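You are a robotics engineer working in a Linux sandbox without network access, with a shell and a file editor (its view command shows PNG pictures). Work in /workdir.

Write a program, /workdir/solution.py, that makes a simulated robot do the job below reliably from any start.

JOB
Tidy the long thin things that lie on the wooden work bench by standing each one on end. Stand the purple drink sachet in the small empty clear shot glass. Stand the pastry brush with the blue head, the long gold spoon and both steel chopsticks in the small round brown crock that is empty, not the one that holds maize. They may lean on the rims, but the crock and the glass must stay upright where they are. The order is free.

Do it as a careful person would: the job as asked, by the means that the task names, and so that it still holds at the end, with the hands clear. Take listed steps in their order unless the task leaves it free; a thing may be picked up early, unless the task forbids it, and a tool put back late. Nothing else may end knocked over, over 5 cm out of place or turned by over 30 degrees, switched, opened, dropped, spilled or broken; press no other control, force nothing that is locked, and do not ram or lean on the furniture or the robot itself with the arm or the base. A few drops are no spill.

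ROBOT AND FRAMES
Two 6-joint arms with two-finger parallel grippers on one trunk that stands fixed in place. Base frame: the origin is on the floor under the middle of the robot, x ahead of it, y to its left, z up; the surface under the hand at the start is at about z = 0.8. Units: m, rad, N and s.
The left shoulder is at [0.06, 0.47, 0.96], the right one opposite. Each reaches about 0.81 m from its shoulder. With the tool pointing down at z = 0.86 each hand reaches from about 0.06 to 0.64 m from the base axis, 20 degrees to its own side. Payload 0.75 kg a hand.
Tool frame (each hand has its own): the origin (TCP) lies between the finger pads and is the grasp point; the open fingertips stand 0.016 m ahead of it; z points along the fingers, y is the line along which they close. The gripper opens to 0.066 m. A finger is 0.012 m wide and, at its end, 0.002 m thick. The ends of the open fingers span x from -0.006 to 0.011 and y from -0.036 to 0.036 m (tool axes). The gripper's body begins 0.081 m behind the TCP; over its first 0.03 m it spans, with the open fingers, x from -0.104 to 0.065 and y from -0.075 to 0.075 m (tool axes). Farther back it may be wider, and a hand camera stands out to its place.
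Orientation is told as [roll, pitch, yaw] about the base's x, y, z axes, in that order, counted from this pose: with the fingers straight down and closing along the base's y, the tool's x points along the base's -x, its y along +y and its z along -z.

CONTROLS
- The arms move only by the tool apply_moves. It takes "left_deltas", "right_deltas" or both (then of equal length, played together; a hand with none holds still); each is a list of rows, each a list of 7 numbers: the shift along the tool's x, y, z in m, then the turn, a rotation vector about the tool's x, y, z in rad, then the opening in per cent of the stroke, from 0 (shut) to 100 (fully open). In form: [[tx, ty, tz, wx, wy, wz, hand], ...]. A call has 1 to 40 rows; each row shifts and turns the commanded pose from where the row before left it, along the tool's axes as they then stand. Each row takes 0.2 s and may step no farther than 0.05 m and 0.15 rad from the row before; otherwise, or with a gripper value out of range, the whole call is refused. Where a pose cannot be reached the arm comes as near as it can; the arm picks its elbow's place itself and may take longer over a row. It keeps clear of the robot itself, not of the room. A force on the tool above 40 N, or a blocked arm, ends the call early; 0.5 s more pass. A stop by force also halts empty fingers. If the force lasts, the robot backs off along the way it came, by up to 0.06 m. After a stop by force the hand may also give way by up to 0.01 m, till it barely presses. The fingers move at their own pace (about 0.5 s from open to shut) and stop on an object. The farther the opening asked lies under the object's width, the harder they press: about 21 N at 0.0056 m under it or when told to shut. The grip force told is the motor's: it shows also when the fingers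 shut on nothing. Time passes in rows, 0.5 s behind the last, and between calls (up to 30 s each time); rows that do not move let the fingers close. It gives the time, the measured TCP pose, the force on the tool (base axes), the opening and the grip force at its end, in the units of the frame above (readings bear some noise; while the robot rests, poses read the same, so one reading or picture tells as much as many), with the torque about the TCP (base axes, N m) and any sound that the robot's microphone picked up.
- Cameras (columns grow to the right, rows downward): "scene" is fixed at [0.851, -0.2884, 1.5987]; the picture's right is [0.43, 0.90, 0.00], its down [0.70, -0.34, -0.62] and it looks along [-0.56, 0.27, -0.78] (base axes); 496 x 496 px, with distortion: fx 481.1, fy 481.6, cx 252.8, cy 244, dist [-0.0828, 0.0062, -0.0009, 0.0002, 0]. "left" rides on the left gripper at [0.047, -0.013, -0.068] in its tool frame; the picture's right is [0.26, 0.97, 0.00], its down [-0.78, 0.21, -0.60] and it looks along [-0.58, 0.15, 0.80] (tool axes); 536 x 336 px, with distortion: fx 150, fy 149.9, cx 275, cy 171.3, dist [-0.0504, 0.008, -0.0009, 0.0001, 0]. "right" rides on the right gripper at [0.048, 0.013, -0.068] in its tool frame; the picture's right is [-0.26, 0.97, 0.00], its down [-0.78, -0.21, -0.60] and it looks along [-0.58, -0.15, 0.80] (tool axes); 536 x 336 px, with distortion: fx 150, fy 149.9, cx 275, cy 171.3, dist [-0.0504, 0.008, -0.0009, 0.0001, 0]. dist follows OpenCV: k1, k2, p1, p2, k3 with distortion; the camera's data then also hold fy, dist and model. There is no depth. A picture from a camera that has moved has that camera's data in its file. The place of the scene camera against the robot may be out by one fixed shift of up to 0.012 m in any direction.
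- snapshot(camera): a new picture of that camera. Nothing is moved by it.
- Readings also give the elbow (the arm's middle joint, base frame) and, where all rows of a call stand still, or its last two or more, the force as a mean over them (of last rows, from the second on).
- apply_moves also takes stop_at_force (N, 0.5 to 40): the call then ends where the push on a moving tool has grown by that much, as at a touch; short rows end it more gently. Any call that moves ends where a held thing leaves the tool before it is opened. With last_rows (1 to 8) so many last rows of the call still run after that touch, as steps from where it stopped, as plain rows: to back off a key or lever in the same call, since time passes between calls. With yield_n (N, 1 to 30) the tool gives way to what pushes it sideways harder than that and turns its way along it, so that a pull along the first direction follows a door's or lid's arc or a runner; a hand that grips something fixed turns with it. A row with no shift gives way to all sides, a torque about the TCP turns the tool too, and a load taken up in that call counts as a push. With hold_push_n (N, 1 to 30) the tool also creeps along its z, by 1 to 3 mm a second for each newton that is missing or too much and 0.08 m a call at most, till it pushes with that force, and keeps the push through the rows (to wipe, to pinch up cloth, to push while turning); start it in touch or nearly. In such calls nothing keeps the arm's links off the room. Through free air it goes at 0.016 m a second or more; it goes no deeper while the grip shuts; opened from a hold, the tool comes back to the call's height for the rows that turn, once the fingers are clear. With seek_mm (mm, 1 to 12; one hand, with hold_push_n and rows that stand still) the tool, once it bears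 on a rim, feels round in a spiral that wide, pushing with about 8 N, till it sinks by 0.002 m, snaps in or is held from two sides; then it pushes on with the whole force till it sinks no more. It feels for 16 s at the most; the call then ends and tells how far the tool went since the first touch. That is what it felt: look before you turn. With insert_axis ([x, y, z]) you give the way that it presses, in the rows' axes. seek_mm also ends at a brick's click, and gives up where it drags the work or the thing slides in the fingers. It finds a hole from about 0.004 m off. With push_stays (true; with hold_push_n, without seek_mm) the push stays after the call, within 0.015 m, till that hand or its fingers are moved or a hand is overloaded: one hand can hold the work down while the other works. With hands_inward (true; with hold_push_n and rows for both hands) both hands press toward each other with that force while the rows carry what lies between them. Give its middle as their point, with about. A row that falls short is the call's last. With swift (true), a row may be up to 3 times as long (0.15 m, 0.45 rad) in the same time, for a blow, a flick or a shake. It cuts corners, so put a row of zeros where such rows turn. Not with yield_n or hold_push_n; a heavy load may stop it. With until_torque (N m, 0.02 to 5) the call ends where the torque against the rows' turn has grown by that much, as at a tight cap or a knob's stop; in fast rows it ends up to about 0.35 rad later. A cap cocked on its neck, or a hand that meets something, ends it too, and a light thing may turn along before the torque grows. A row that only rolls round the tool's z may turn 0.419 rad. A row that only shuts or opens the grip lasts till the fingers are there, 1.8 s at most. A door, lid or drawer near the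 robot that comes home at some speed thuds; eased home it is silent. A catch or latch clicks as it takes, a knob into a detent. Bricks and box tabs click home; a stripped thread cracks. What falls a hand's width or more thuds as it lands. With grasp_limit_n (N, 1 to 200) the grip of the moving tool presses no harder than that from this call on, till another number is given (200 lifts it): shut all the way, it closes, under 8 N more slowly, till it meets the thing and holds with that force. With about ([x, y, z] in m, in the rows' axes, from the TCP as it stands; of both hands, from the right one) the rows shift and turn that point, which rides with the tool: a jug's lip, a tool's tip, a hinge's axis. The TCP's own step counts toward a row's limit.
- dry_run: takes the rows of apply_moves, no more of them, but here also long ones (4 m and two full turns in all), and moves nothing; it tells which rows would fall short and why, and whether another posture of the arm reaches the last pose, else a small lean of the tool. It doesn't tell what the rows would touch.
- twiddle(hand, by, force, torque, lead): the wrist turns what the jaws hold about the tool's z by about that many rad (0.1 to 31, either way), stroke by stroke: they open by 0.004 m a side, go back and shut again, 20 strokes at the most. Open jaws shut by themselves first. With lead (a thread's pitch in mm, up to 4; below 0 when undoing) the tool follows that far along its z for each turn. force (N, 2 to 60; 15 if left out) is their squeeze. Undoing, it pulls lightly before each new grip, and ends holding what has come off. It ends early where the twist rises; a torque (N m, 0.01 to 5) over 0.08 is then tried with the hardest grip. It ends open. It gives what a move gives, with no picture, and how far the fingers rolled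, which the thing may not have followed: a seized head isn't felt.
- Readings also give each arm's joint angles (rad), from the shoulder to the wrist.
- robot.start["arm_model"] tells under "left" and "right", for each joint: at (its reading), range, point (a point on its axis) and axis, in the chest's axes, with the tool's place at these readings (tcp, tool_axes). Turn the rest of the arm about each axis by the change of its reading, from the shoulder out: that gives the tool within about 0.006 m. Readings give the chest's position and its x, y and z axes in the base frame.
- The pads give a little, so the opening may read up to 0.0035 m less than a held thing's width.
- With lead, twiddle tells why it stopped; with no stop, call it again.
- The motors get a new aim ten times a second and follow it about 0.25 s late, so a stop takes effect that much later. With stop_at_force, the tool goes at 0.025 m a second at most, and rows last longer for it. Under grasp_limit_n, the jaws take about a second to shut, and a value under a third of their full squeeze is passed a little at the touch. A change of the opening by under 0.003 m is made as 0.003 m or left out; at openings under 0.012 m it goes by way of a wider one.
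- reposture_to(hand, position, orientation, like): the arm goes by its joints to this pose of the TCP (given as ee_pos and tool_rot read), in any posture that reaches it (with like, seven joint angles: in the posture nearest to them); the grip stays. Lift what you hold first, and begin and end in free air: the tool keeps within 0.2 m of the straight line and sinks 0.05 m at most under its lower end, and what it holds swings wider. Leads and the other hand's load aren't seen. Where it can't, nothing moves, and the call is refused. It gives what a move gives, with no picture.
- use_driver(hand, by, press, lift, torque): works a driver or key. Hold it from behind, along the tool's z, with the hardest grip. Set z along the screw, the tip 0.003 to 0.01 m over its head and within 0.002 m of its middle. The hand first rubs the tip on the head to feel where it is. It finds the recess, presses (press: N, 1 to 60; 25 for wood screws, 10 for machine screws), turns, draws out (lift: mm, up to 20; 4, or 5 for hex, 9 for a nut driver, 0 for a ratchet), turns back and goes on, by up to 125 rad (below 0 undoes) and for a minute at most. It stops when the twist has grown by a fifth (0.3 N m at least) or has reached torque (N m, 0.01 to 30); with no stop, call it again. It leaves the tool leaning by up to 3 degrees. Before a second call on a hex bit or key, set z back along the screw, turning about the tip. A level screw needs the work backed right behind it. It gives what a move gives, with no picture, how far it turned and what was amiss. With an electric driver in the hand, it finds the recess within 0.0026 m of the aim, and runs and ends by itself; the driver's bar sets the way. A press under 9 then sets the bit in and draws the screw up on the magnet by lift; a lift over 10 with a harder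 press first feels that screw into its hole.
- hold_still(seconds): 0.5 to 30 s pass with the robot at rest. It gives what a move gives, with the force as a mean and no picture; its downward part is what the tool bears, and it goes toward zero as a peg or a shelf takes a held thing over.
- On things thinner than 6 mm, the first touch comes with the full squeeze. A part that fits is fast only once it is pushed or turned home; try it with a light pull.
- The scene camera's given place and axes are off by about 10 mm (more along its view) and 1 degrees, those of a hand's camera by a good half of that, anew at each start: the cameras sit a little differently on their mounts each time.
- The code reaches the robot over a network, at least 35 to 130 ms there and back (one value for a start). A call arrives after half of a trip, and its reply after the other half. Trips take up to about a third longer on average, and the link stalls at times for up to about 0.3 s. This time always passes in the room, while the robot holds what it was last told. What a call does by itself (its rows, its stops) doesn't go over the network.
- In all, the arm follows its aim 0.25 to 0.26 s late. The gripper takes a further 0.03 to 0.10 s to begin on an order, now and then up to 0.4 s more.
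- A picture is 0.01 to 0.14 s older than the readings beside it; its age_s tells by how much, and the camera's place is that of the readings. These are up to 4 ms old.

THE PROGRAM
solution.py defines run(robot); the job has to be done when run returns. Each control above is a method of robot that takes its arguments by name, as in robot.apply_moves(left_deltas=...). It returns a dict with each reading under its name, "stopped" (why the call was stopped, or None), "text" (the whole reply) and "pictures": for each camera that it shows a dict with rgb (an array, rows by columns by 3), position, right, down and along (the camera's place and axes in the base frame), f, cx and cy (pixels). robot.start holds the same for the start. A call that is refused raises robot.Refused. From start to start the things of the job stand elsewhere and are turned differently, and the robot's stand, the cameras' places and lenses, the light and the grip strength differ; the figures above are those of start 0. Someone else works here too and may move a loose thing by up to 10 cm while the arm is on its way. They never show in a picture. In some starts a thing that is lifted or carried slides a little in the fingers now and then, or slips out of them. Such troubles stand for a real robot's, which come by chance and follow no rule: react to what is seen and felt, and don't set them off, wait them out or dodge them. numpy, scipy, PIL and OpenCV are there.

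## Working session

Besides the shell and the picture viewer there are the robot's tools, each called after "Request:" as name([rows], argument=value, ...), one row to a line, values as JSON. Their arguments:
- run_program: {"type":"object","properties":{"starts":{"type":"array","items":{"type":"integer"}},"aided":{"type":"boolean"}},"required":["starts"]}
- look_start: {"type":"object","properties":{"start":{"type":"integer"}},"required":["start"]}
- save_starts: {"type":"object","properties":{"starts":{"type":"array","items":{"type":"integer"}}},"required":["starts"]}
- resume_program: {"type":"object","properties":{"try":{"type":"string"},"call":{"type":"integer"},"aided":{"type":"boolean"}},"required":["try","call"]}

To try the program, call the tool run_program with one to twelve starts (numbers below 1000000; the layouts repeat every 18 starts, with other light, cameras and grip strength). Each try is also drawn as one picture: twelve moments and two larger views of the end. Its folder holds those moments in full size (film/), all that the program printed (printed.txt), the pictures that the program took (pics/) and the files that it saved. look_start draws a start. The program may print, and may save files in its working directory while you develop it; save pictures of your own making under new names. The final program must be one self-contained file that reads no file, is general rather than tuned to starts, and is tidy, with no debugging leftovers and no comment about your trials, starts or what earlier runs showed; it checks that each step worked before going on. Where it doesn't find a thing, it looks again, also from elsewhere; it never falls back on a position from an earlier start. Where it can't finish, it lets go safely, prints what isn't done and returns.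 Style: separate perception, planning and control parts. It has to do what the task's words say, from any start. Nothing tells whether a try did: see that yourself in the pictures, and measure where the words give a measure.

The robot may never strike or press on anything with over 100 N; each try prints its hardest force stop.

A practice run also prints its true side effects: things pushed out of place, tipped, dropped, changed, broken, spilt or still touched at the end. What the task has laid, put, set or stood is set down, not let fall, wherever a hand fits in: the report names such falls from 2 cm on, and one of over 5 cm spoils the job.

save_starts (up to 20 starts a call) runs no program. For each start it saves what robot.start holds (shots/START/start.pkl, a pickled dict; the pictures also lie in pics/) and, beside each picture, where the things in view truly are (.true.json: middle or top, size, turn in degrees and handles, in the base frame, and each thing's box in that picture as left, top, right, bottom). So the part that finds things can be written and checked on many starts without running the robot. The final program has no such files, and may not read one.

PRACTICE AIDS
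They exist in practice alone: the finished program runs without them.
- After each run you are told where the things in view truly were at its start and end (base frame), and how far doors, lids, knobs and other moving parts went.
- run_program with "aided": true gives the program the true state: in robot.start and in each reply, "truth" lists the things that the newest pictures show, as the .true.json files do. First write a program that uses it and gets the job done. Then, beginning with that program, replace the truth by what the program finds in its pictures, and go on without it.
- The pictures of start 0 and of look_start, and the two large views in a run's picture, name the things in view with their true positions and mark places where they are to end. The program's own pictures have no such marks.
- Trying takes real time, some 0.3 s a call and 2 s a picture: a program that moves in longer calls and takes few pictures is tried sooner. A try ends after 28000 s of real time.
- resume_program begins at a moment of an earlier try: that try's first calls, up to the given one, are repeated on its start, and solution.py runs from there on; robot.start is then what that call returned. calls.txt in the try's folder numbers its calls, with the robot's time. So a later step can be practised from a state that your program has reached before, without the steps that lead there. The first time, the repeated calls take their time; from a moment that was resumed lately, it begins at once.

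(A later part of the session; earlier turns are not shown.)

```bash
cd /workdir; cat shots/1/pics/000_scene.true.json | head -c 5000; echo; cat > tools_truth.py <<'E'
import json,pickle
def truth(s):
    th={}
    for c in ['scene','left','right']:
        for t in json.load(open(f'/workdir/shots/{s}/pics/000_{c}.true.json'))['things']:
            th[(t['name'],tuple(t.get('centre',t.get('top',()))))]=t
    return list(th.values())
def start(s):
    return pickle.load(open(f'/workdir/shots/{s}/start.pkl','rb'))
E
python3 -c "
from tools_truth import *
names=set()
for s in range(18):
    d=start(s)
    print('start',s,'L',d['left_ee_pos'],'R',d['right_ee_pos'],'chest',d['chest position'], 'cam',d['pictures']['scene']['position'],d['pictures']['scene']['f'],d['pictures']['left']['f'],d['pictures']['left']['rgb'].shape)
    for t in truth(s):
        names.add(t['name'])
        if t['name'] in ['drink sachet','pastry brush','long spoon','steel chopstick','small crock','small glass','stone mortar']:
            print('   ',t['name'],t.get('centre'),t['size'],t['yaw'],t['foot_top_z'],t.get('handles',''))
print(names)
"
```

```text
{"time_s": 0.0, "things": [{"name": "drink sachet", "centre": [0.444, -0.189, 0.804], "size": [0.125, 0.022, 0.008], "yaw": -162.0, "tilt": 0, "foot_top_z": [0.8, 0.808], "box": [163, 264, 173, 308]}, {"name": "shot", "top": [0.574, -0.007, 0.808], "size": [0.025, 0.025], "yaw": -144.0}, {"name": "pastry brush", "centre": [0.356, -0.374, 0.806], "size": [0.206, 0.036, 0.011], "yaw": 127.0, "tilt": 0, "foot_top_z": [0.8, 0.811], "handles": [[0.379, -0.405, 0.805]], "box": [75, 227, 152, 260]}, {"name": "long spoon", "centre": [0.408, 0.353, 0.802], "size": [0.211, 0.04, 0.007], "yaw": 46.0, "tilt": 1, "foot_top_z": [0.797, 0.808], "box": [359, 281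, 426, 349]}, {"name": "steel chopstick", "centre": [0.45, -0.23, 0.802], "size": [0.224, 0.006, 0.003], "yaw": -180.0, "tilt": 0, "foot_top_z": [0.8, 0.803], "box": [134, 249, 168, 324]}, {"name": "steel chopstick", "centre": [0.44, 0.143, 0.802], "size": [0.224, 0.006, 0.003], "yaw": 58.0, "tilt": 0, "foot_top_z": [0.8, 0.803], "box": [266, 281, 339, 340]}, {"name": "small crock", "centre": [0.429, -0.072, 0.851], "size": [0.12, 0.12, 0.102], "yaw": 169.0, "tilt": 0, "foot_top_z": [0.8, 0.902], "box": [187, 251, 238, 302]}, {"name": "small glass", "centre": [0.573, -0.008, 0.828], "size": [0.046, 0.047, 0.056], "yaw": -144.0, "tilt": 0, "foot_top_z": [0.8, 0.856], "box": [213, 329, 235, 356]}, {"name": "stone mortar", "centre": [0.665, -0.22, 0.843], "size": [0.156, 0.148, 0.086], "yaw": 90.0, "tilt": 0, "foot_top_z": [0.8, 0.886], "box": [73, 317, 153, 396]}, {"name": "rice wine bowl", "centre": [0.63, 0.142, 0.823], "size": [0.116, 0.118, 0.046], "yaw": 90.0, "tilt": 0, "foot_top_z": [0.8, 0.846], "box": [257, 352, 316, 410]}]}
start 0 L [0.2865, 0.0464, 1.0393] R [0.3945, -0.255, 1.0411] chest [-0.0, -0.0001, 0.9599] cam [ 0.851  -0.2884  1.5987] 481.1 150.0 (336, 536, 3)
    drink sachet [0.514, -0.194, 0.804] [0.125, 0.022, 0.008] 4.0 [0.8, 0.808] 
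    pastry brush [0.376, -0.348, 0.806] [0.206, 0.036, 0.011] -54.0 [0.8, 0.811] [[0.354, -0.317, 0.805]]
    long spoon [0.434, 0.209, 0.802] [0.211, 0.04, 0.007] 5.0 [0.797, 0.808] 
    steel chopstick [0.456, -0.228, 0.802] [0.224, 0.006, 0.003] 3.0 [0.8, 0.803] 
    steel chopstick [0.402, 0.147, 0.802] [0.224, 0.006, 0.003] -8.0 [0.8, 0.803] 
    small crock [0.415, -0.089, 0.851] [0.12, 0.12, 0.102] -8.0 [0.8, 0.902] 
    small glass [0.531, -0.099, 0.828] [0.046, 0.047, 0.056] -3.0 [0.8, 0.856] 
    stone mortar [0.665, -0.22, 0.843] [0.156, 0.148, 0.086] 90.0 [0.8, 0.886] 
start 1 L [0.2826, 0.0675, 1.0775] R [0.3095, -0.173, 1.0902] chest [-0.0001, 0.0001, 0.96] cam [0.9271 0.1446 1.6859] 413.0 150.0 (336, 536, 3)
    drink sachet [0.444, -0.189, 0.804] [0.125, 0.022, 0.008] -162.0 [0.8, 0.808] 
    pastry brush [0.356, -0.374, 0.806] [0.206, 0.036, 0.011] 127.0 [0.8, 0.811] [[0.379, -0.405, 0.805]]
    long spoon [0.408, 0.353, 0.802] [0.211, 0.04, 0.007] 46.0 [0.797, 0.808] 
    steel chopstick [0.45, -0.23, 0.802] [0.224, 0.006, 0.003] -180.0 [0.8, 0.803] 
    steel chopstick [0.44, 0.143, 0.802] [0.224, 0.006, 0.003] 58.0 [0.8, 0.803] 
    small crock [0.429, -0.072, 0.851] [0.12, 0.12, 0.102] 169.0 [0.8, 0.902] 
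    small glass [0.573, -0.008, 0.828] [0.046, 0.047, 0.056] -144.0 [0.8, 0.856] 
    stone mortar [0.665, -0.22, 0.843] [0.156, 0.148, 0.086] 90.0 [0.8, 0.886] 
start 2 L [0.3292, 0.1308, 0.9935] R [0.3112, -0.1693, 1.0989] chest [-0.0001, -0.0, 0.96] cam [ 1.0372 -0.0694  1.6067] 406.0 150.0 (336, 536, 3)
    drink sachet [0.395, -0.147, 0.804] [0.125, 0.022, 0.008] -95.0 [0.8, 0.808] 
    pastry brush [0.43, -0.38, 0.806] [0.206, 0.036, 0.011] -21.0 [0.8, 0.811] [[0.394, -0.366, 0.805]]
    long spoon [0.423, 0.409, 0.802] [0.211, 0.04, 0.007] -35.0 [0.797, 0.808] 
    steel chopstick [0.45, -0.23, 0.802] [0.224, 0.006, 0.003] -180.0 [0.8, 0.803] 
    steel chopstick [0.38, 0.234, 0.802] [0.224, 0.006, 0.003] 3.0 [0.8, 0.803] 
    small crock [0.468, 0.061, 0.851] [0.12, 0.12, 0.102] -18.0 [0.8, 0.902] 
    small glass [0.521, -0.117, 0.828] [0.046, 0.047, 0.056] 60.0 [0.8, 0.856] 
    stone mortar [0.665, -0.22, 0.843] [0.156, 0.148, 0.086] 90.0 [0.8, 0.886] 
start 3 L [0.3399, 0.1008, 0.9927] R [0.3787, -0.2578, 1.0606] chest [-0.0, -0.0001, 0.9601] cam [ 0.8697 -0.4931  1.6103] 480.4 150.0 (336, 536, 3)
    drink sachet [0.447, -0.194, 0.804] [0.125, 0.022, 0.008] -32.0 [0.8, 0.808] 
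    pastry brush [0.36, -0.418, 0.806] [0.206, 0.036, 0.011] 123.0 [0.8, 0.811] [[0.381, -0.451, 0.805]]
    long spoon [0.454, 0.341, 0.802] [0.211, 0.04, 0.007] 54.0 [0.797, 0.808] 
    steel chopstick [0.437, -0.267, 0.802] [0.224, 0.006, 0.003] 176.0 [0.8, 0.803] 
    steel chopstick [0.431, 0.112, 0.802] [0.224, 0.006, 0.003] -141.0 [0.8, 0.803] 
    small crock [0.53, -0.05, 0.851] [0.12, 0.12, 0.102] 90.0 [0.8, 0.902] 
    small glass [0.55, -0.159, 0.828] [0.046, 0.047, 0.056] 90.0 [0.8, 0.856] 
    stone mortar [0.665, -0.27, 0.843] [0.156, 0.148, 0.086] 90.0 [0.8, 0.886] 
start 4 L [0.34, 0.0987, 1.0141] R [0.3146, -0.1633, 1.0854] chest [-0.0003, -0.0, 0.9602] cam [ 0.7941 -0.4497  1.6741] 420.4 150.0 (336, 536, 3)
    drink sachet [0.37, -0.136, 0.804] [0.125, 0.022, 0.008] 114.0 [0.8, 0.808] 
    pastry brush [0.407, -0.395, 0.806] [0.206, 0.036, 0.011] -33.0 [0.8, 0.811] [[0.375, -0.374, 0.805]]
    long spoon [0.366, 0.426, 0.802] [0.211, 0.04, 0.007] 51.0 [0.797, 0.808] 
    steel chopstick [0.408, -0.278, 0.802] [0.224, 0.006, 0.003] 3.0 [0.8, 0.803] 
    steel chopstick [0.387, 0.186, 0.802] [0.224, 0.006, 0.003] -2.0 [0.8, 0.803] 
    small crock [0.463, 0.076, 0.851] [0.12, 0.12, 0.102] 60.0 [0.8, 0.902] 
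    small glass [0.461, -0.183, 0.828] [0.046, 0.047, 0.056] 152.0 [0.8, 0.856] 
    stone mortar [0.665, -0.22, 0.843] [0.156, 0.148, 0.086] 90.0 [0.8, 0.886] 
start 5 L [0.3102, 0.172, 1.0609] R [0.2726, -0.099, 1.0643] chest [-0.0001, 0.0, 0.96] cam [0.6599 0.7337 1.5803] 463.9 150.0 (336, 536, 3)
    drink sachet [0.516, -0.102, 0.804] [0.125, 0.022, 0.008] -105.0 [0.8, 0.808] 
    pastry brush [0.49, -0.256, 0.806] [0.206, 0.036, 0.011] -17.0 [0.8, 0.811] [[0.453, -0.245, 0.805]]
    long spoon [0.413, 0.423, 0.802] [0.211, 0.04, 0.007] 116.0 [0.797, 0.808] 
    steel chopstick [0.5, -0.18, 0.802] [0.224, 0.006, 0.003] -180.0 [0.8, 0.803] 
    steel chopstick [0.444, 0.271, 0.802] [0.224, 0.006, 0.003] -12.0 [0.8, 0.803] 
    small crock [0.495, 0.146, 0.851] [0.12, 0.12, 0.102] -103.0 [0.8, 0.902] 
    small glass [0.628, 0.071, 0.828] [0.046, 0.047, 0.056] -92.0 [0.8, 0.856] 
start 6 L [0.2862, 0.0463, 1.0412] R [0.2951, -0.1967, 1.124] chest [-0.0, 0.0001, 0.96] cam [ 0.9944 -0.2665  1.5842] 465.1 150.0 (336, 536, 3)
    drink sachet [0.495, -0.23, 0.804] [0.125, 0.022, 0.008] -170.0 [0.8, 0.808] 
    pastry brush [0.409, -0.451, 0.806] [0.206, 0.036, 0.011] 10.0 [0.8, 0.811] [[0.371, -0.458, 0.805]]
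    long spoon [0.317, 0.304, 0.802] [0.211, 0.04, 0.007] -88.0 [0.797, 0.808] 
    steel chopstick [0.45, -0.28, 0.802] [0.224, 0.006, 0.003] -180.0 [0.8, 0.803] 
    steel chopstick [0.478, 0.13, 0.802] [0.224, 0.006, 0.003] -129.0 [0.8, 0.803] 
    small crock [0.412, -0.071, 0.851] [0.12, 0.12, 0.102] -42.0 [0.8, 0.902] 
    small glass [0.573, -0.056, 0.828] [0.046, 0.047, 0.056] -12.0 [0.8, 0.856] 
start 7 L [0.3315, 0.1238, 0.9932] R [0.3714, -0.1928, 1.0193] chest [-0.0, 0.0001, 0.9599] cam [1.0761 0.0726 1.9484] 606.4 150.0 (336, 536, 3)
    drink sachet [0.404, -0.044, 0.804] [0.125, 0.022, 0.008] 94.0 [0.8, 0.808] 
    pastry brush [0.373, -0.267, 0.806] [0.206, 0.036, 0.011] 2.0 [0.8, 0.811] [[0.334, -0.268, 0.805]]
    long spoon [0.395, 0.412, 0.802] [0.211, 0.04, 0.007] -124.0 [0.797, 0.808] 
    steel chopstick [0.422, -0.181, 0.802] [0.224, 0.006, 0.003] -4.0 [0.8, 0.803] 
    steel chopstick [0.392, 0.244, 0.802] [0.224, 0.006, 0.003] -14.0 [0.8, 0.803] 
    small crock [0.53, 0.05, 0.851] [0.12, 0.12, 0.102] 90.0 [0.8, 0.902] 
    small glass [0.548, -0.144, 0.828] [0.046, 0.047, 0.056] 98.0 [0.8, 0.856] 
    stone mortar [0.665, -0.17, 0.843] [0.156, 0.148, 0.086] 90.0 [0.8, 0.886] 
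start 8 L [0.3578, 0.2167, 1.0375] R [0.3423, -0.0877, 0.9927] chest [-0.0, 0.0001, 0.9601] cam [0.7548 0.7844 1.4856] 479.5 150.0 (336, 536, 3)
    drink sachet [0.518, -0.139, 0.804] [0.125, 0.022, 0.008] 172.0 [0.8, 0.808] 
    pastry brush [0.483, -0.284, 0.806] [0.206, 0.036, 0.011] 160.0 [0.8, 0.811] [[0.519, -0.297, 0.805]]
    long spoon [0.502, 0.462, 0.802] [0.211, 0.04, 0.007] 144.0 [0.797, 0.808] 
    steel chopstick [0.488, -0.165, 0.802] [0.224, 0.006, 0.003] 0.0 [0.8, 0.803] 
    steel chopstick [0.51, 0.3, 0.802] [0.224, 0.006, 0.003] -180.0 [0.8, 0.803] 
    small crock [0.443, 0.029, 0.851] [0.12, 0.12, 0.102] -128.0 [0.8, 0.902] 
    small glass [0.584, 0.01, 0.828] [0.046, 0.047, 0.056] -8.0 [0.8, 0.856] 
    stone mortar [0.715, -0.17, 0.843] [0.156, 0.148, 0.086] 90.0 [0.8, 0.886] 
start 9 L [0.3521, 0.0398, 1.0333] R [0.3866, -0.303, 1.0524] chest [0.0001, 0.0001, 0.9599] cam [1.0026 0.4615 1.4714] 382.2 150.0 (336, 536, 3)
    drink sachet [0.496, -0.239, 0.804] [0.125, 0.022, 0.008] 33.0 [0.8, 0.808] 
    pastry brush [0.504, -0.436, 0.806] [0.206, 0.036, 0.011] -148.0 [0.8, 0.811] [[0.537, -0.415, 0.805]]
    long spoon [0.464, 0.344, 0.802] [0.211, 0.04, 0.007] -174.0 [0.797, 0.808] 
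    steel chopstick [0.503, -0.323, 0.802] [0.224, 0.006, 0.003] -13.0 [0.8, 0.803] 
    steel chopstick [0.445, 0.14, 0.802] [0.224, 0.006, 0.003] 20.0 [0.8, 0.803] 
    small crock [0.489, -0.022, 0.851] [0.12, 0.12, 0.102] 41.0 [0.8, 0.902] 
    small glass [0.63, -0.137, 0.828] [0.046, 0.047, 0.056] 99.0 [0.8, 0.856] 
    stone mortar [0.715, -0.27, 0.843] [0.156, 0.148, 0.086] 90.0 [0.8, 0.886] 
start 10 L [0.4112, 0.2406, 0.9942] R [0.3364, -0.1099, 0.9936] chest [-0.0001, -0.0002, 0.9601] cam [0.8284 0.3036 1.7098] 438.5 150.0 (336, 536, 3)
    drink sachet [0.411, -0.129, 0.804] [0.125, 0.022, 0.008] -159.0 [0.8, 0.808] 
    pastry brush [0.375, -0.305, 0.806] [0.206, 0.036, 0.011] -135.0 [0.8, 0.811] [[0.402, -0.277, 0.805]]
    long spoon [0.471, 0.451, 0.802] [0.211, 0.04, 0.007] -17.0 [0.797, 0.808] 
    steel chopstick [0.517, -0.188, 0.802] [0.224, 0.006, 0.003] 99.0 [0.8, 0.803] 
    steel chopstick [0.459, 0.316, 0.802] [0.224, 0.006, 0.003] -15.0 [0.8, 0.803] 
    small crock [0.463, 0.147, 0.851] [0.12, 0.12, 0.102] -26.0 [0.8, 0.902] 
    small glass [0.415, -0.019, 0.828] [0.046, 0.047, 0.056] -160.0 [0.8, 0.856] 
    stone mortar [0.665, -0.17, 0.843] [0.156, 0.148, 0.086] 90.0 [0.8, 0.886] 
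start 11 L [0.3369, 0.1085, 0.9931] R [0.3148, -0.1621, 1.0621] chest [-0.0001, 0.0001, 0.9601] cam [0.8685 0.6076 1.4231] 421.9 150.0 (336, 536, 3)
    drink sachet [0.506, -0.207, 0.804] [0.125, 0.022, 0.008] -173.0 [0.8, 0.808] 
    pastry brush [0.353, -0.413, 0.806] [0.206, 0.036, 0.011] -57.0 [0.8, 0.811] [[0.332, -0.381, 0.805]]
    long spoon [0.393, 0.387, 0.802] [0.211, 0.04, 0.007] -178.0 [0.797, 0.808] 
    steel chopstick [0.45, -0.28, 0.802] [0.224, 0.006, 0.003] -180.0 [0.8, 0.803] 
    steel chopstick [0.526, 0.312, 0.802] [0.224, 0.006, 0.003] 89.0 [0.8, 0.803] 
    small crock [0.449, 0.062, 0.851] [0.12, 0.12, 0.102] 173.0 [0.8, 0.902] 
    small glass [0.568, -0.027, 0.828] [0.046, 0.047, 0.056] -162.0 [0.8, 0.856] 
    stone mortar [0.665, -0.27, 0.843] [0.156, 0.148, 0.086] 90.0 [0.8, 0.886] 
start 12 L [0.3414, 0.0928, 0.9922] R [0.3597, -0.213, 1.0226] chest [0.0002, -0.0, 0.9601] cam [0.7908 0.3049 1.7358] 426.1 150.0 (336, 536, 3)
    drink sachet [0.362, -0.177, 0.804] [0.125, 0.022, 0.008] -141.0 [0.8, 0.808] 
    pastry brush [0.474, -0.362, 0.806] [0.206, 0.036, 0.011] -129.0 [0.8, 0.811] [[0.498, -0.332, 0.805]]
    long spoon [0.438, 0.361, 0.802] [0.211, 0.04, 0.007] -35.0 [0.797, 0.808] 
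    steel chopstick [0.45, -0.23, 0.802] [0.224, 0.006, 0.003] -180.0 [0.8, 0.803] 
    steel chopstick [0.46, 0.25, 0.802] [0.224, 0.006, 0.003] -180.0 [0.8, 0.803] 
    small crock [0.422, 0.025, 0.851] [0.12, 0.12, 0.102] 55.0 [0.8, 0.902] 
    small glass [0.542, -0.18, 0.828] [0.046, 0.047, 0.056] 99.0 [0.8, 0.856] 
    stone mortar [0.665, -0.22, 0.843] [0.156, 0.148, 0.086] 90.0 [0.8, 0.886] 
start 13 L [0.3237, 0.144, 0.9937] R [0.3254, -0.7202, 1.0551] chest [-0.0001, -0.0001, 0.9599] cam [ 1.0221 -0.6948  1.5315] 357.5 150.0 (336, 536, 3)
    drink sachet [0.48, -0.13, 0.804] [0.125, 0.022, 0.008] -180.0 [0.8, 0.808] 
    pastry brush [0.449, -0.368, 0.806] [0.206, 0.036, 0.011] -43.0 [0.8, 0.811] [[0.421, -0.342, 0.805]]
    long spoon [0.391, 0.444, 0.802] [0.211, 0.04, 0.007] 7.0 [0.797, 0.808] 
    steel chopstick [0.438, -0.182, 0.802] [0.224, 0.006, 0.003] -7.0 [0.8, 0.803] 
    steel chopstick [0.396, 0.23, 0.802] [0.224, 0.006, 0.003] -136.0 [0.8, 0.803] 
    small crock [0.53, 0.05, 0.851] [0.12, 0.12, 0.102] 90.0 [0.8, 0.902] 
    small glass [0.452, -0.067, 0.828] [0.046, 0.047, 0.056] -152.0 [0.8, 0.856] 
start 14 L [0.2775, 0.0854, 1.0767] R [0.2883, -0.2055, 1.1141] chest [0.0002, -0.0001, 0.96] cam [ 1.0883 -0.054   1.5672] 381.2 150.0 (336, 536, 3)
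    drink sachet [0.466, -0.197, 0.804] [0.125, 0.022, 0.008] -55.0 [0.8, 0.808] 
    pastry brush [0.401, -0.421, 0.806] [0.206, 0.036, 0.011] 39.0 [0.8, 0.811] [[0.371, -0.446, 0.805]]
    long spoon [0.5, 0.359, 0.802] [0.211, 0.04, 0.007] -9.0 [0.797, 0.808] 
    steel chopstick [0.45, -0.28, 0.802] [0.224, 0.006, 0.003] -180.0 [0.8, 0.803] 
    steel chopstick [0.46, 0.117, 0.802] [0.224, 0.006, 0.003] -44.0 [0.8, 0.803] 
    small crock [0.453, -0.044, 0.851] [0.12, 0.12, 0.102] -13.0 [0.8, 0.902] 
    small glass [0.577, -0.108, 0.828] [0.046, 0.047, 0.056] -170.0 [0.8, 0.856] 
start 15 L [0.3439, 0.0854, 0.9919] R [0.3242, -0.1421, 1.0631] chest [0.0, -0.0001, 0.96] cam [ 0.6984 -0.6342  1.6415] 398.0 150.0 (336, 536, 3)
    drink sachet [0.48, -0.18, 0.804] [0.125, 0.022, 0.008] -180.0 [0.8, 0.808] 
    pastry brush [0.447, -0.419, 0.806] [0.206, 0.036, 0.011] 45.0 [0.8, 0.811] [[0.42, -0.446, 0.805]]
    long spoon [0.455, 0.421, 0.802] [0.211, 0.04, 0.007] 91.0 [0.797, 0.808] 
    steel chopstick [0.466, -0.281, 0.802] [0.224, 0.006, 0.003] -180.0 [0.8, 0.803] 
    steel chopstick [0.424, 0.209, 0.802] [0.224, 0.006, 0.003] -25.0 [0.8, 0.803] 
    small crock [0.464, -0.007, 0.851] [0.12, 0.12, 0.102] -92.0 [0.8, 0.902] 
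    small glass [0.489, -0.128, 0.828] [0.046, 0.047, 0.056] -5.0 [0.8, 0.856] 
    stone mortar [0.665, -0.22, 0.843] [0.156, 0.148, 0.086] 90.0 [0.8, 0.886] 
start 16 L [0.3384, 0.1053, 0.9936] R [0.347, -0.2334, 1.0582] chest [-0.0, 0.0001, 0.9601] cam [ 1.0112 -0.1106  1.6474] 429.9 150.0 (336, 536, 3)
    drink sachet [0.448, -0.181, 0.804] [0.125, 0.022, 0.008] 126.0 [0.8, 0.808] 
    pastry brush [0.472, -0.387, 0.806] [0.206, 0.036, 0.011] -51.0 [0.8, 0.811] [[0.448, -0.357, 0.805]]
    long spoon [0.399, 0.324, 0.802] [0.211, 0.04, 0.007] -74.0 [0.797, 0.808] 
    steel chopstick [0.364, -0.225, 0.802] [0.224, 0.006, 0.003] 86.0 [0.8, 0.803] 
    steel chopstick [0.46, 0.2, 0.802] [0.224, 0.006, 0.003] -180.0 [0.8, 0.803] 
    small crock [0.45, -0.008, 0.851] [0.12, 0.12, 0.102] 128.0 [0.8, 0.902] 
    small glass [0.535, -0.167, 0.828] [0.046, 0.047, 0.056] 166.0 [0.8, 0.856] 
    stone mortar [0.665, -0.27, 0.843] [0.156, 0.148, 0.086] 90.0 [0.8, 0.886] 
start 17 L [0.3448, 0.0806, 0.9936] R [0.4107, -0.2818, 1.0201] chest [-0.0, -0.0001, 0.96] cam [0.95   0.0294 1.6547] 424.2 150.0 (336, 536, 3)
    drink sachet [0.48, -0.18, 0.804] [0.125, 0.022, 0.008] -180.0 [0.8, 0.808] 
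    pastry brush [0.39, -0.357, 0.806] [0.206, 0.036, 0.011] 67.0 [0.8, 0.811] [[0.375, -0.393, 0.805]]
    long spoon [0.393, 0.345, 0.802] [0.211, 0.04, 0.007] -27.0 [0.797, 0.808] 
    steel chopstick [0.467, -0.226, 0.802] [0.224, 0.006, 0.003] 172.0 [0.8, 0.803] 
    steel chopstick [0.421, 0.13, 0.802] [0.224, 0.006, 0.003] 2.0 [0.8, 0.803] 
    small crock [0.477, 0.013, 0.851] [0.12, 0.12, 0.102] -14.0 [0.8, 0.902] 
    small glass [0.517, -0.108, 0.828] [0.046, 0.047, 0.056] 59.0 [0.8, 0.856] 
    stone mortar [0.665, -0.22, 0.843] [0.156, 0.148, 0.086] 90.0 [0.8, 0.886] 
{'pastry brush', 'long spoon', 'side dish plate', 'shot', 'small glass', 'fresh tofu block', 'soybean measuring cup', 'tea cup', 'garlic clove', 'rice wine bowl', 'steel cup', 'small crock', 'thick wooden board', 'stone mortar', 'wooden pestle', 'drink sachet', 'steel chopstick', 'crock'}
```

```bash
cd /workdir; python3 -c "
from tools_truth import *
for s in range(18):
    for t in truth(s):
        if t['name'] in ['shot','crock','thick wooden board','soybean measuring cup','wooden pestle']:
            print(s,t)
"
python3 -c "
from PIL import Image
for j in range(2):
    im=Image.new('RGB',(536*3,336*4))
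    for i in range(6):
        im.paste(Image.open(f'shots/{j*6+i}/pics/000_right.png'),((i%3)*536,(i//3)*672))
        im.paste(Image.open(f'shots/{j*6+i}/pics/000_left.png'),((i%3)*536,(i//3)*672+336))
    im.save(f'pics/h{j}.png')
"
```

```text
0 {'name': 'wooden pestle', 'centre': [0.715, -0.335, 0.895], 'size': [0.042, 0.042, 0.19], 'yaw': 90.0, 'tilt': 0, 'foot_top_z': [0.8, 0.99], 'handles': [[0.715, -0.335, 0.935]], 'box': [266, 213, 282, 289]}
1 {'name': 'shot', 'top': [0.574, -0.007, 0.808], 'size': [0.025, 0.025], 'yaw': -144.0}
2 {'name': 'shot', 'top': [0.52, -0.118, 0.808], 'size': [0.025, 0.025], 'yaw': 60.0}
2 {'name': 'soybean measuring cup', 'centre': [0.635, 0.27, 0.85], 'size': [0.084, 0.08, 0.1], 'yaw': -90.0, 'tilt': 0, 'foot_top_z': [0.8, 0.9]}
3 {'name': 'shot', 'top': [0.55, -0.16, 0.808], 'size': [0.025, 0.025], 'yaw': 90.0}
3 {'name': 'soybean measuring cup', 'centre': [0.635, 0.22, 0.85], 'size': [0.084, 0.08, 0.1], 'yaw': -90.0, 'tilt': 0, 'foot_top_z': [0.8, 0.9], 'box': [461, 144, 542, 170]}
4 {'name': 'shot', 'top': [0.462, -0.184, 0.808], 'size': [0.025, 0.025], 'yaw': 152.0}
4 {'name': 'soybean measuring cup', 'centre': [0.635, 0.27, 0.85], 'size': [0.084, 0.08, 0.1], 'yaw': -90.0, 'tilt': 0, 'foot_top_z': [0.8, 0.9], 'box': [440, 190, 479, 203]}
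5 {'name': 'shot', 'top': [0.628, 0.072, 0.808], 'size': [0.025, 0.025], 'yaw': -92.0}
6 {'name': 'shot', 'top': [0.572, -0.056, 0.808], 'size': [0.025, 0.025], 'yaw': -12.0}
6 {'name': 'soybean measuring cup', 'centre': [0.635, 0.22, 0.85], 'size': [0.084, 0.08, 0.1], 'yaw': -90.0, 'tilt': 0, 'foot_top_z': [0.8, 0.9]}
7 {'name': 'shot', 'top': [0.548, -0.145, 0.808], 'size': [0.025, 0.025], 'yaw': 98.0}
7 {'name': 'wooden pestle', 'centre': [0.715, -0.285, 0.895], 'size': [0.042, 0.042, 0.19], 'yaw': 90.0, 'tilt': 0, 'foot_top_z': [0.8, 0.99], 'handles': [[0.715, -0.285, 0.935]], 'box': [266, 219, 282, 294]}
7 {'name': 'soybean measuring cup', 'centre': [0.635, 0.32, 0.85], 'size': [0.084, 0.08, 0.1], 'yaw': -90.0, 'tilt': 0, 'foot_top_z': [0.8, 0.9], 'box': [508, 155, 553, 211]}
8 {'name': 'shot', 'top': [0.583, 0.01, 0.808], 'size': [0.025, 0.025], 'yaw': -8.0}
8 {'name': 'soybean measuring cup', 'centre': [0.685, 0.32, 0.85], 'size': [0.084, 0.08, 0.1], 'yaw': -90.0, 'tilt': 0, 'foot_top_z': [0.8, 0.9], 'box': [468, 209, 547, 237]}
9 {'name': 'shot', 'top': [0.63, -0.138, 0.808], 'size': [0.025, 0.025], 'yaw': 99.0}
9 {'name': 'soybean measuring cup', 'centre': [0.685, 0.22, 0.85], 'size': [0.084, 0.08, 0.1], 'yaw': -90.0, 'tilt': 0, 'foot_top_z': [0.8, 0.9], 'box': [488, 174, 553, 197]}
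9 {'name': 'wooden pestle', 'centre': [0.765, -0.385, 0.895], 'size': [0.042, 0.042, 0.19], 'yaw': 90.0, 'tilt': 0, 'foot_top_z': [0.8, 0.99], 'handles': [[0.765, -0.385, 0.935]], 'box': [273, 216, 288, 283]}
10 {'name': 'shot', 'top': [0.416, -0.019, 0.808], 'size': [0.025, 0.025], 'yaw': -160.0}
10 {'name': 'soybean measuring cup', 'centre': [0.635, 0.32, 0.85], 'size': [0.084, 0.08, 0.1], 'yaw': -90.0, 'tilt': 0, 'foot_top_z': [0.8, 0.9]}
11 {'name': 'shot', 'top': [0.569, -0.027, 0.808], 'size': [0.025, 0.025], 'yaw': -162.0}
11 {'name': 'soybean measuring cup', 'centre': [0.635, 0.22, 0.85], 'size': [0.084, 0.08, 0.1], 'yaw': -90.0, 'tilt': 0, 'foot_top_z': [0.8, 0.9], 'box': [421, 177, 491, 220]}
12 {'name': 'shot', 'top': [0.542, -0.181, 0.808], 'size': [0.025, 0.025], 'yaw': 99.0}
12 {'name': 'soybean measuring cup', 'centre': [0.635, 0.27, 0.85], 'size': [0.084, 0.08, 0.1], 'yaw': -90.0, 'tilt': 0, 'foot_top_z': [0.8, 0.9]}
13 {'name': 'shot', 'top': [0.453, -0.066, 0.808], 'size': [0.025, 0.025], 'yaw': -152.0}
13 {'name': 'soybean measuring cup', 'centre': [0.635, 0.32, 0.85], 'size': [0.084, 0.08, 0.1], 'yaw': -90.0, 'tilt': 0, 'foot_top_z': [0.8, 0.9]}
13 {'name': 'thick wooden board', 'centre': [0.65, -0.76, 0.814], 'size': [0.26, 0.16, 0.028], 'yaw': -90.0, 'tilt': 0, 'foot_top_z': [0.8, 0.828], 'box': [242, 177, 338, 235]}
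14 {'name': 'shot', 'top': [0.578, -0.108, 0.808], 'size': [0.025, 0.025], 'yaw': -170.0}
14 {'name': 'soybean measuring cup', 'centre': [0.635, 0.22, 0.85], 'size': [0.084, 0.08, 0.1], 'yaw': -90.0, 'tilt': 0, 'foot_top_z': [0.8, 0.9]}
15 {'name': 'shot', 'top': [0.488, -0.128, 0.808], 'size': [0.025, 0.025], 'yaw': -5.0}
15 {'name': 'soybean measuring cup', 'centre': [0.635, 0.27, 0.85], 'size': [0.084, 0.08, 0.1], 'yaw': -90.0, 'tilt': 0, 'foot_top_z': [0.8, 0.9]}
16 {'name': 'shot', 'top': [0.536, -0.167, 0.808], 'size': [0.025, 0.025], 'yaw': 166.0}
16 {'name': 'soybean measuring cup', 'centre': [0.635, 0.22, 0.85], 'size': [0.084, 0.08, 0.1], 'yaw': -90.0, 'tilt': 0, 'foot_top_z': [0.8, 0.9], 'box': [471, 141, 519, 154]}
17 {'name': 'shot', 'top': [0.516, -0.109, 0.808], 'size': [0.025, 0.025], 'yaw': 59.0}
17 {'name': 'crock', 'top': [0.477, 0.013, 0.805], 'size': [0.052, 0.052], 'yaw': -14.0}
17 {'name': 'wooden pestle', 'centre': [0.715, -0.335, 0.895], 'size': [0.042, 0.042, 0.19], 'yaw': 90.0, 'tilt': 0, 'foot_top_z': [0.8, 0.99], 'handles': [[0.715, -0.335, 0.935]], 'box': [268, 197, 286, 270]}
```

View /workdir/pics/h0.png

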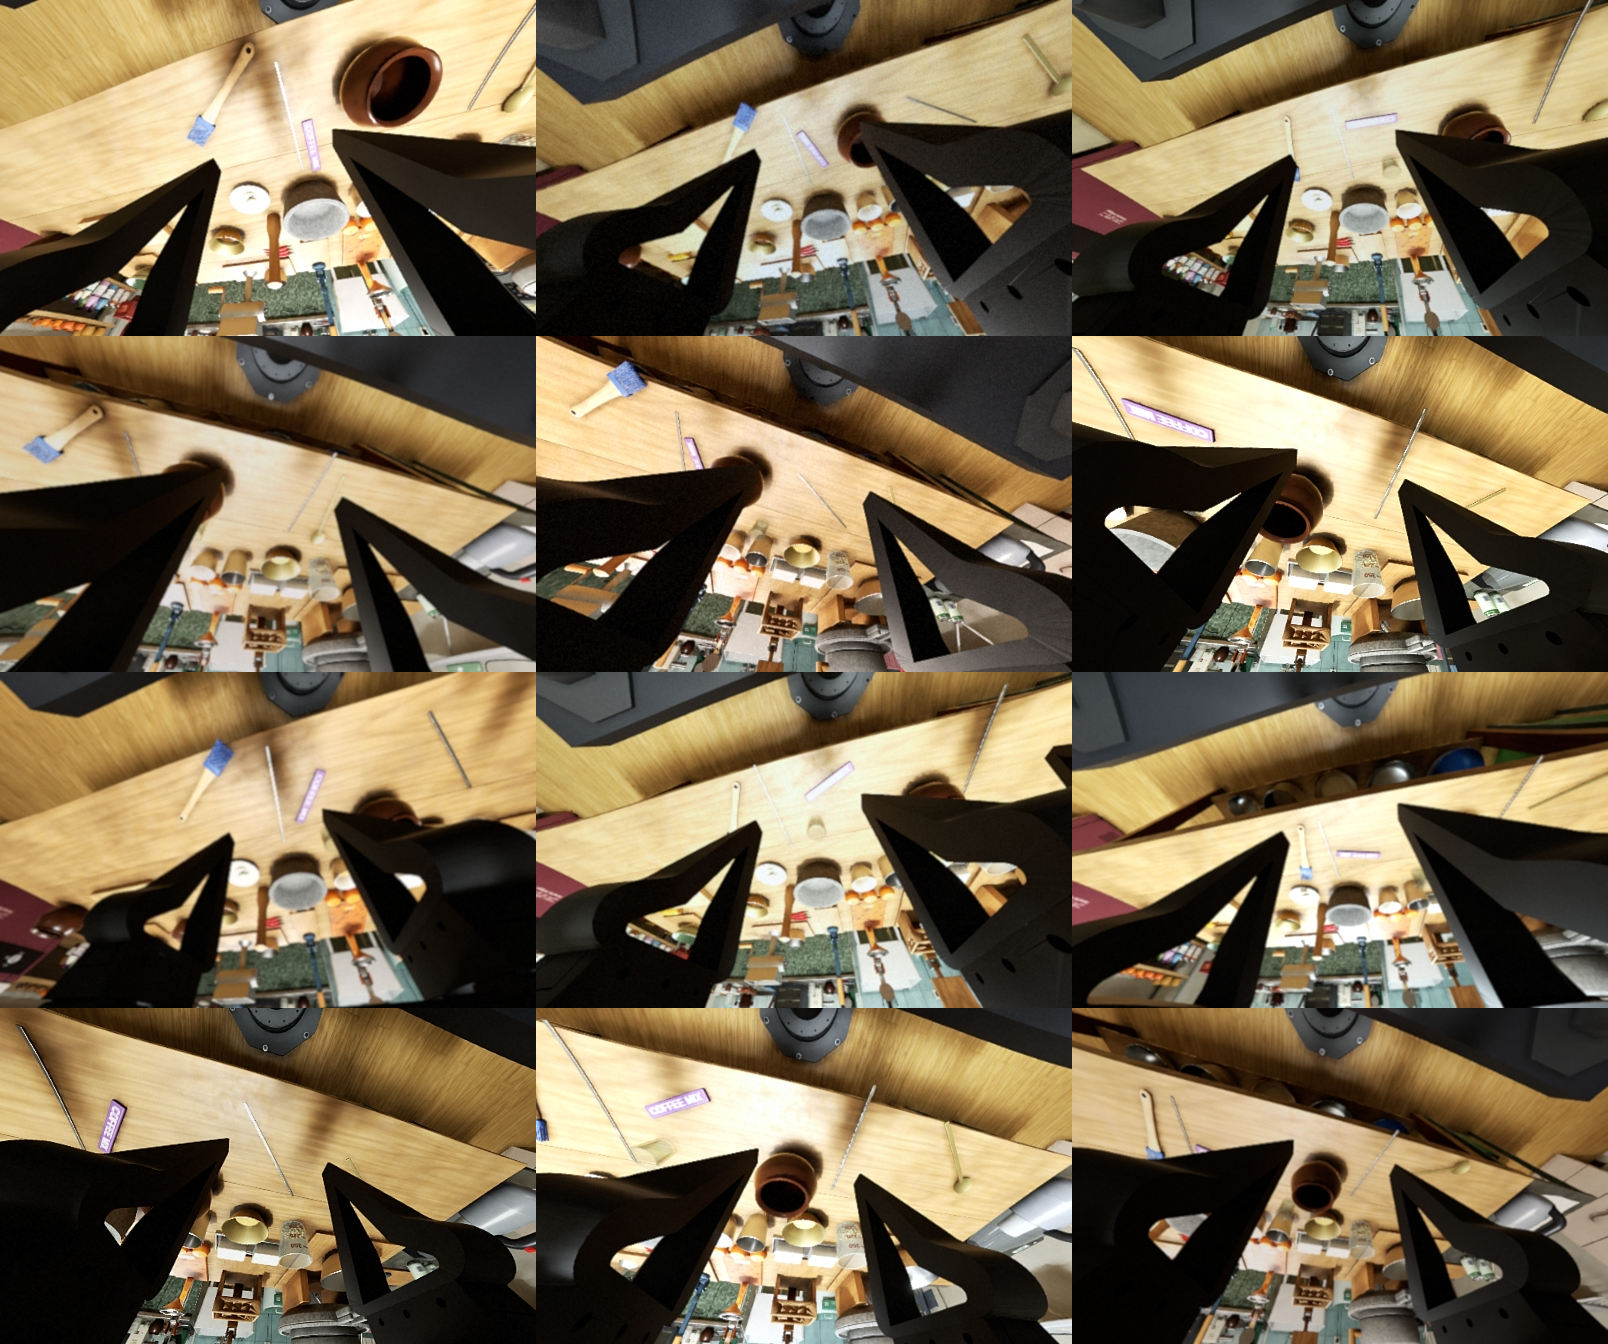

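Request:
look_start(start=3)

```text
time: 0.0
left_ee_pos: [0.3399, 0.1008, 0.9927]
left_tool_rot: [0.012, 0.009, 0.0]
left_ft_force: [0.4, 0.2, -0.4]
left_ft_torque: [0.0, -0.03, 0.04]
left_opening: 0.066
left_grip_force: 0.1
left_joint angles: [0.922, 0.382, 0.0, 1.267, 0.0, 1.508, 0.922]
left_elbow: [0.161, 0.337, 1.2162]
right_ee_pos: [0.3787, -0.2578, 1.0606]
right_tool_rot: [-0.009, 0.011, 0.001]
right_ft_force: [0.3, -0.8, 0.6]
right_ft_torque: [0.03, -0.09, -0.03]
right_opening: 0.066
right_grip_force: 0.1
right_joint angles: [0.588, 0.087, 0.0, 1.461, 0.0, 1.607, 0.586]
right_elbow: [0.1309, -0.422, 1.254]
chest position: [-0.0, -0.0001, 0.9601]
chest axes: [[1.0, 0.0, 0.0], [0.0, 1.0, 0.0], [0.0, 0.0, 1.0]]
pictures: runs/002_start3/pics/000_scene.png, runs/002_start3/pics/000_right.png, runs/002_start3/pics/000_left.png
```

```bash
cd /workdir; python3 -c "
from PIL import Image
im=Image.open('shots/6/pics/000_scene.png').crop((50,200,496,480)).resize((446*3,280*3),Image.LANCZOS); im.save('pics/a.png')
im=Image.open('shots/0/pics/000_right.png').resize((536*3,336*3),Image.LANCZOS); im.save('pics/b.png')
"; ls runs runs/*
```

```text
runs:
002_start3

runs/002_start3:
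pics
```

View /workdir/pics/a.png

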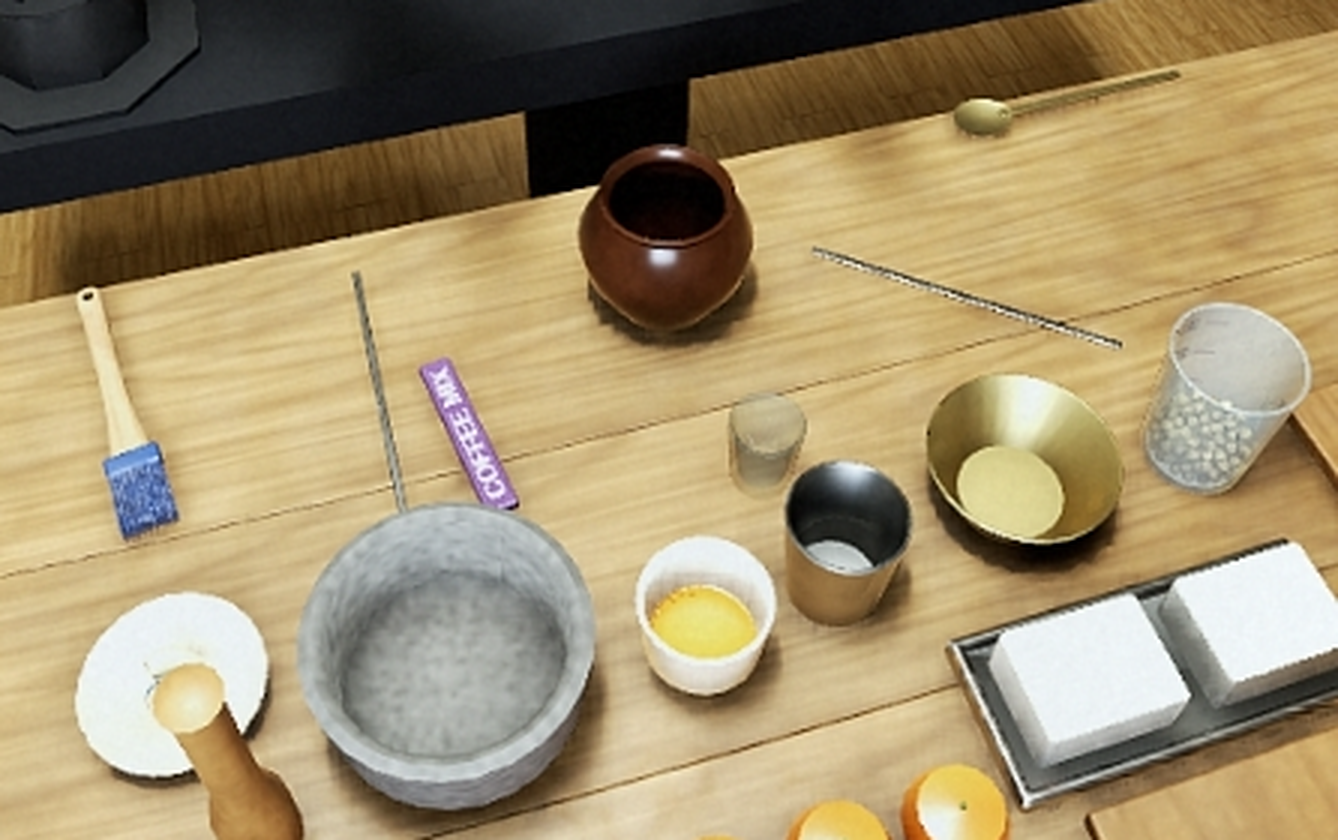

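View /workdir/pics/b.png

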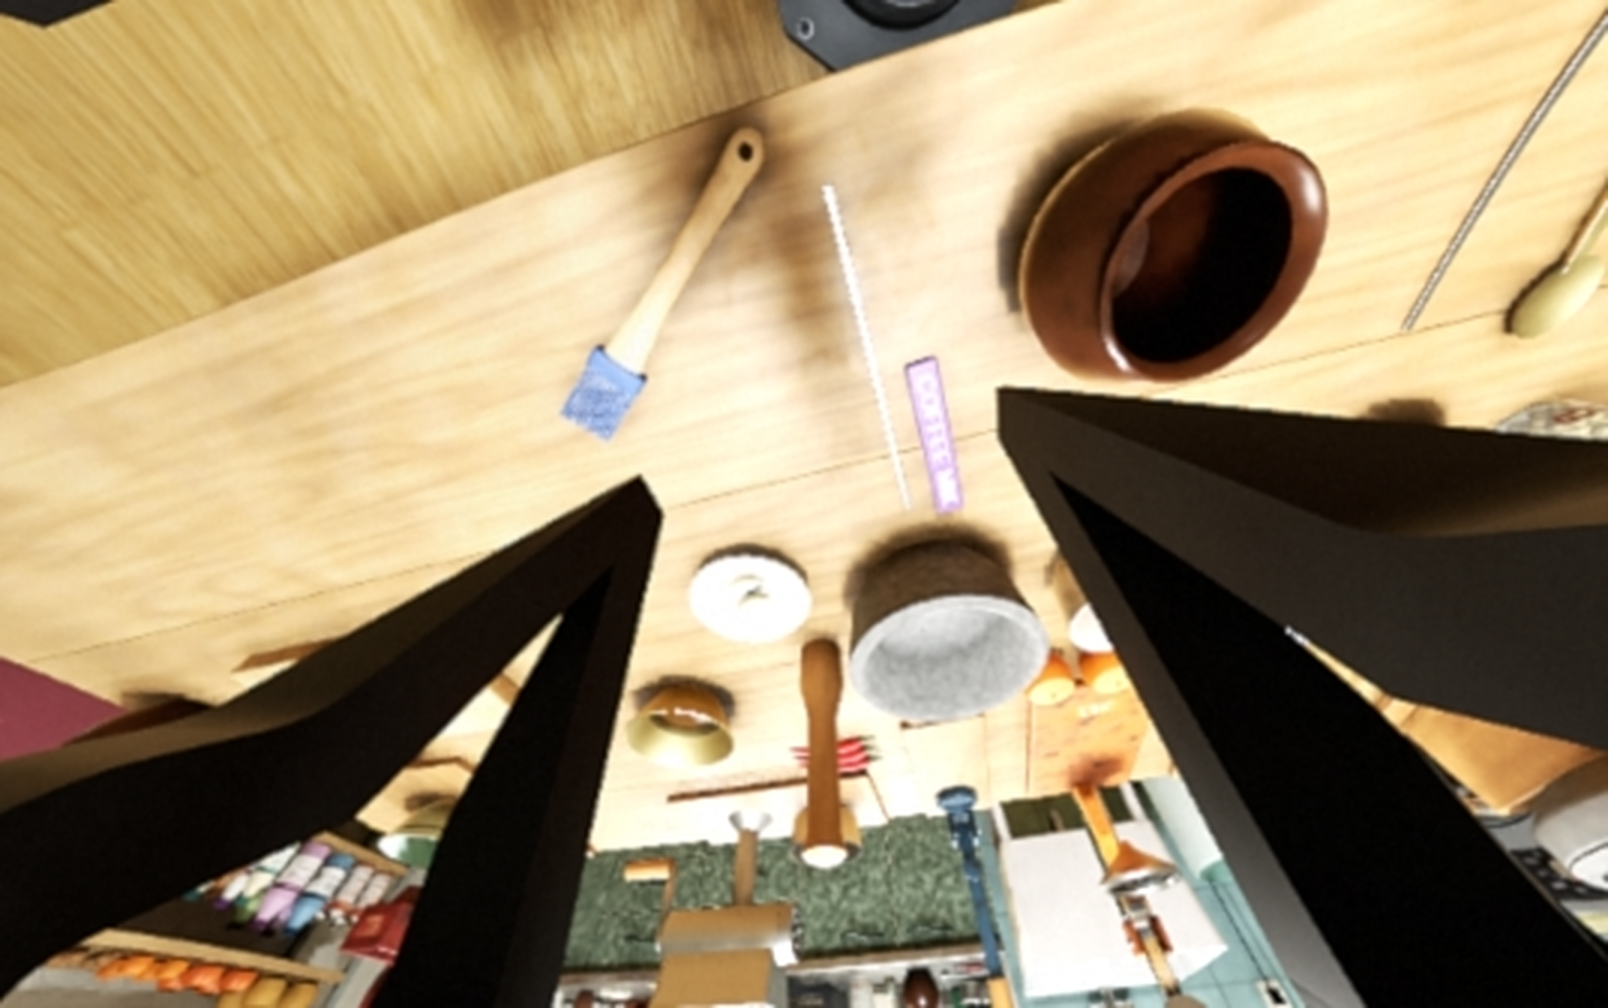

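```bash
cd /workdir; mkdir -p dev; cat > dev/base.py <<'E'
import numpy as np, pickle, time
from scipy.spatial.transform import Rotation as Rot, Slerp
R0=np.diag([-1.,1.,-1.])
def rpy2R(rpy): return Rot.from_euler('xyz',rpy).as_matrix()@R0
def R2rpy(R): return Rot.from_matrix(R@R0.T).as_euler('xyz')
def rv(v): return Rot.from_rotvec(v).as_matrix()
def logR(R): return Rot.from_matrix(R).as_rotvec()
def pose(r,h): return np.array(r[h+'_ee_pos']),rpy2R(r[h+'_tool_rot'])
def rows_to(p0,Ra,p1,Rb,op,step=0.04,turn=0.12):
    w=logR(Ra.T@Rb); n=int(max(1,np.ceil(np.linalg.norm(p1-p0)/step),np.ceil(np.linalg.norm(w)/turn)))
    rows=[];R=Ra
    for i in range(n):
        rows.append([*(R.T@(p1-p0)/n),*(w/n),op]); R=R@rv(w/n)
    return [[float(x) for x in r] for r in rows]
E
cat dev/base.py > solution.py; cat >> solution.py <<'E'
def run(robot):
    import os,sys
    print(os.getcwd(), sys.version, os.cpu_count(), os.path.exists('/workdir/dev/base.py'))
    print([m for m in dir(robot) if not m.startswith('_')])
    log=[]
    r=robot.start
    h='right'
    p,R=pose(r,h); cp,cR=p.copy(),R.copy()
    def show(tag,r):
        p,R=pose(r,h)
        print(tag,'t',r['time'],'err mm',np.round((p-cp)*1000,1),'deg',np.round(np.degrees(logR(R@cR.T)),2),'F',r[h+'_ft_force'],r['stopped'],list(r['pictures']))
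    for k in range(3):
        r=robot.apply_moves(right_deltas=[[0,0,0,0,0,0,100]]); show('zero',r)
    print(r['text'])
    for d in [(0,0,.05),(0,0,-.05),(0,0,-.05),(0,0,.05),(0.05,0,0),(-.05,0,0),(0,-.05,0),(0,.05,0),(0,0,.002),(0,0,.002),(0,0,.002),(0,0,.002),(0,0,.002),(0,0,-.002),(0,0,-.002),(0,0,-.002),(0,0,-.002),(0,0,-.002),(0,.002,0),(0,.002,0),(0,.002,0),(0,.002,0),(0,-.002,0),(0,-.002,0),(0,-.002,0),(0,-.002,0)]:
        q=cp+np.array(d)
        r=robot.apply_moves(right_deltas=rows_to(cp,cR,q,cR,100)); cp=q; show(d,r)
    r=robot.hold_still(seconds=1); show('hold',r)
    r=robot.snapshot(camera='right'); print(r['text']); print(r.keys())
    for op in [60,30,10,0,100]:
        r=robot.apply_moves(right_deltas=[[0,0,0,0,0,0,op]],left_deltas=[[0,0,0,0,0,0,op]]); print(op,r['time'],r['right_opening'],r['right_grip_force'])
        r=robot.snapshot(camera='right')
    print(robot.dry_run(right_deltas=[[0,0,0,0,-1.5,0,100],[0,0,0.5,0,0,0,100]]))
    r=robot.reposture_to(hand='right',position=[0.4,-0.25,1.1],orientation=[0,0,0.5]); cp=np.array([0.4,-0.25,1.1]); cR=rpy2R([0,0,.5]); show('rep',r); print(r['text'])
    r=robot.apply_moves(right_deltas=[[0,0,0,0,0,0,100]]); show('zero',r)
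E
```

```text
(no output)
```

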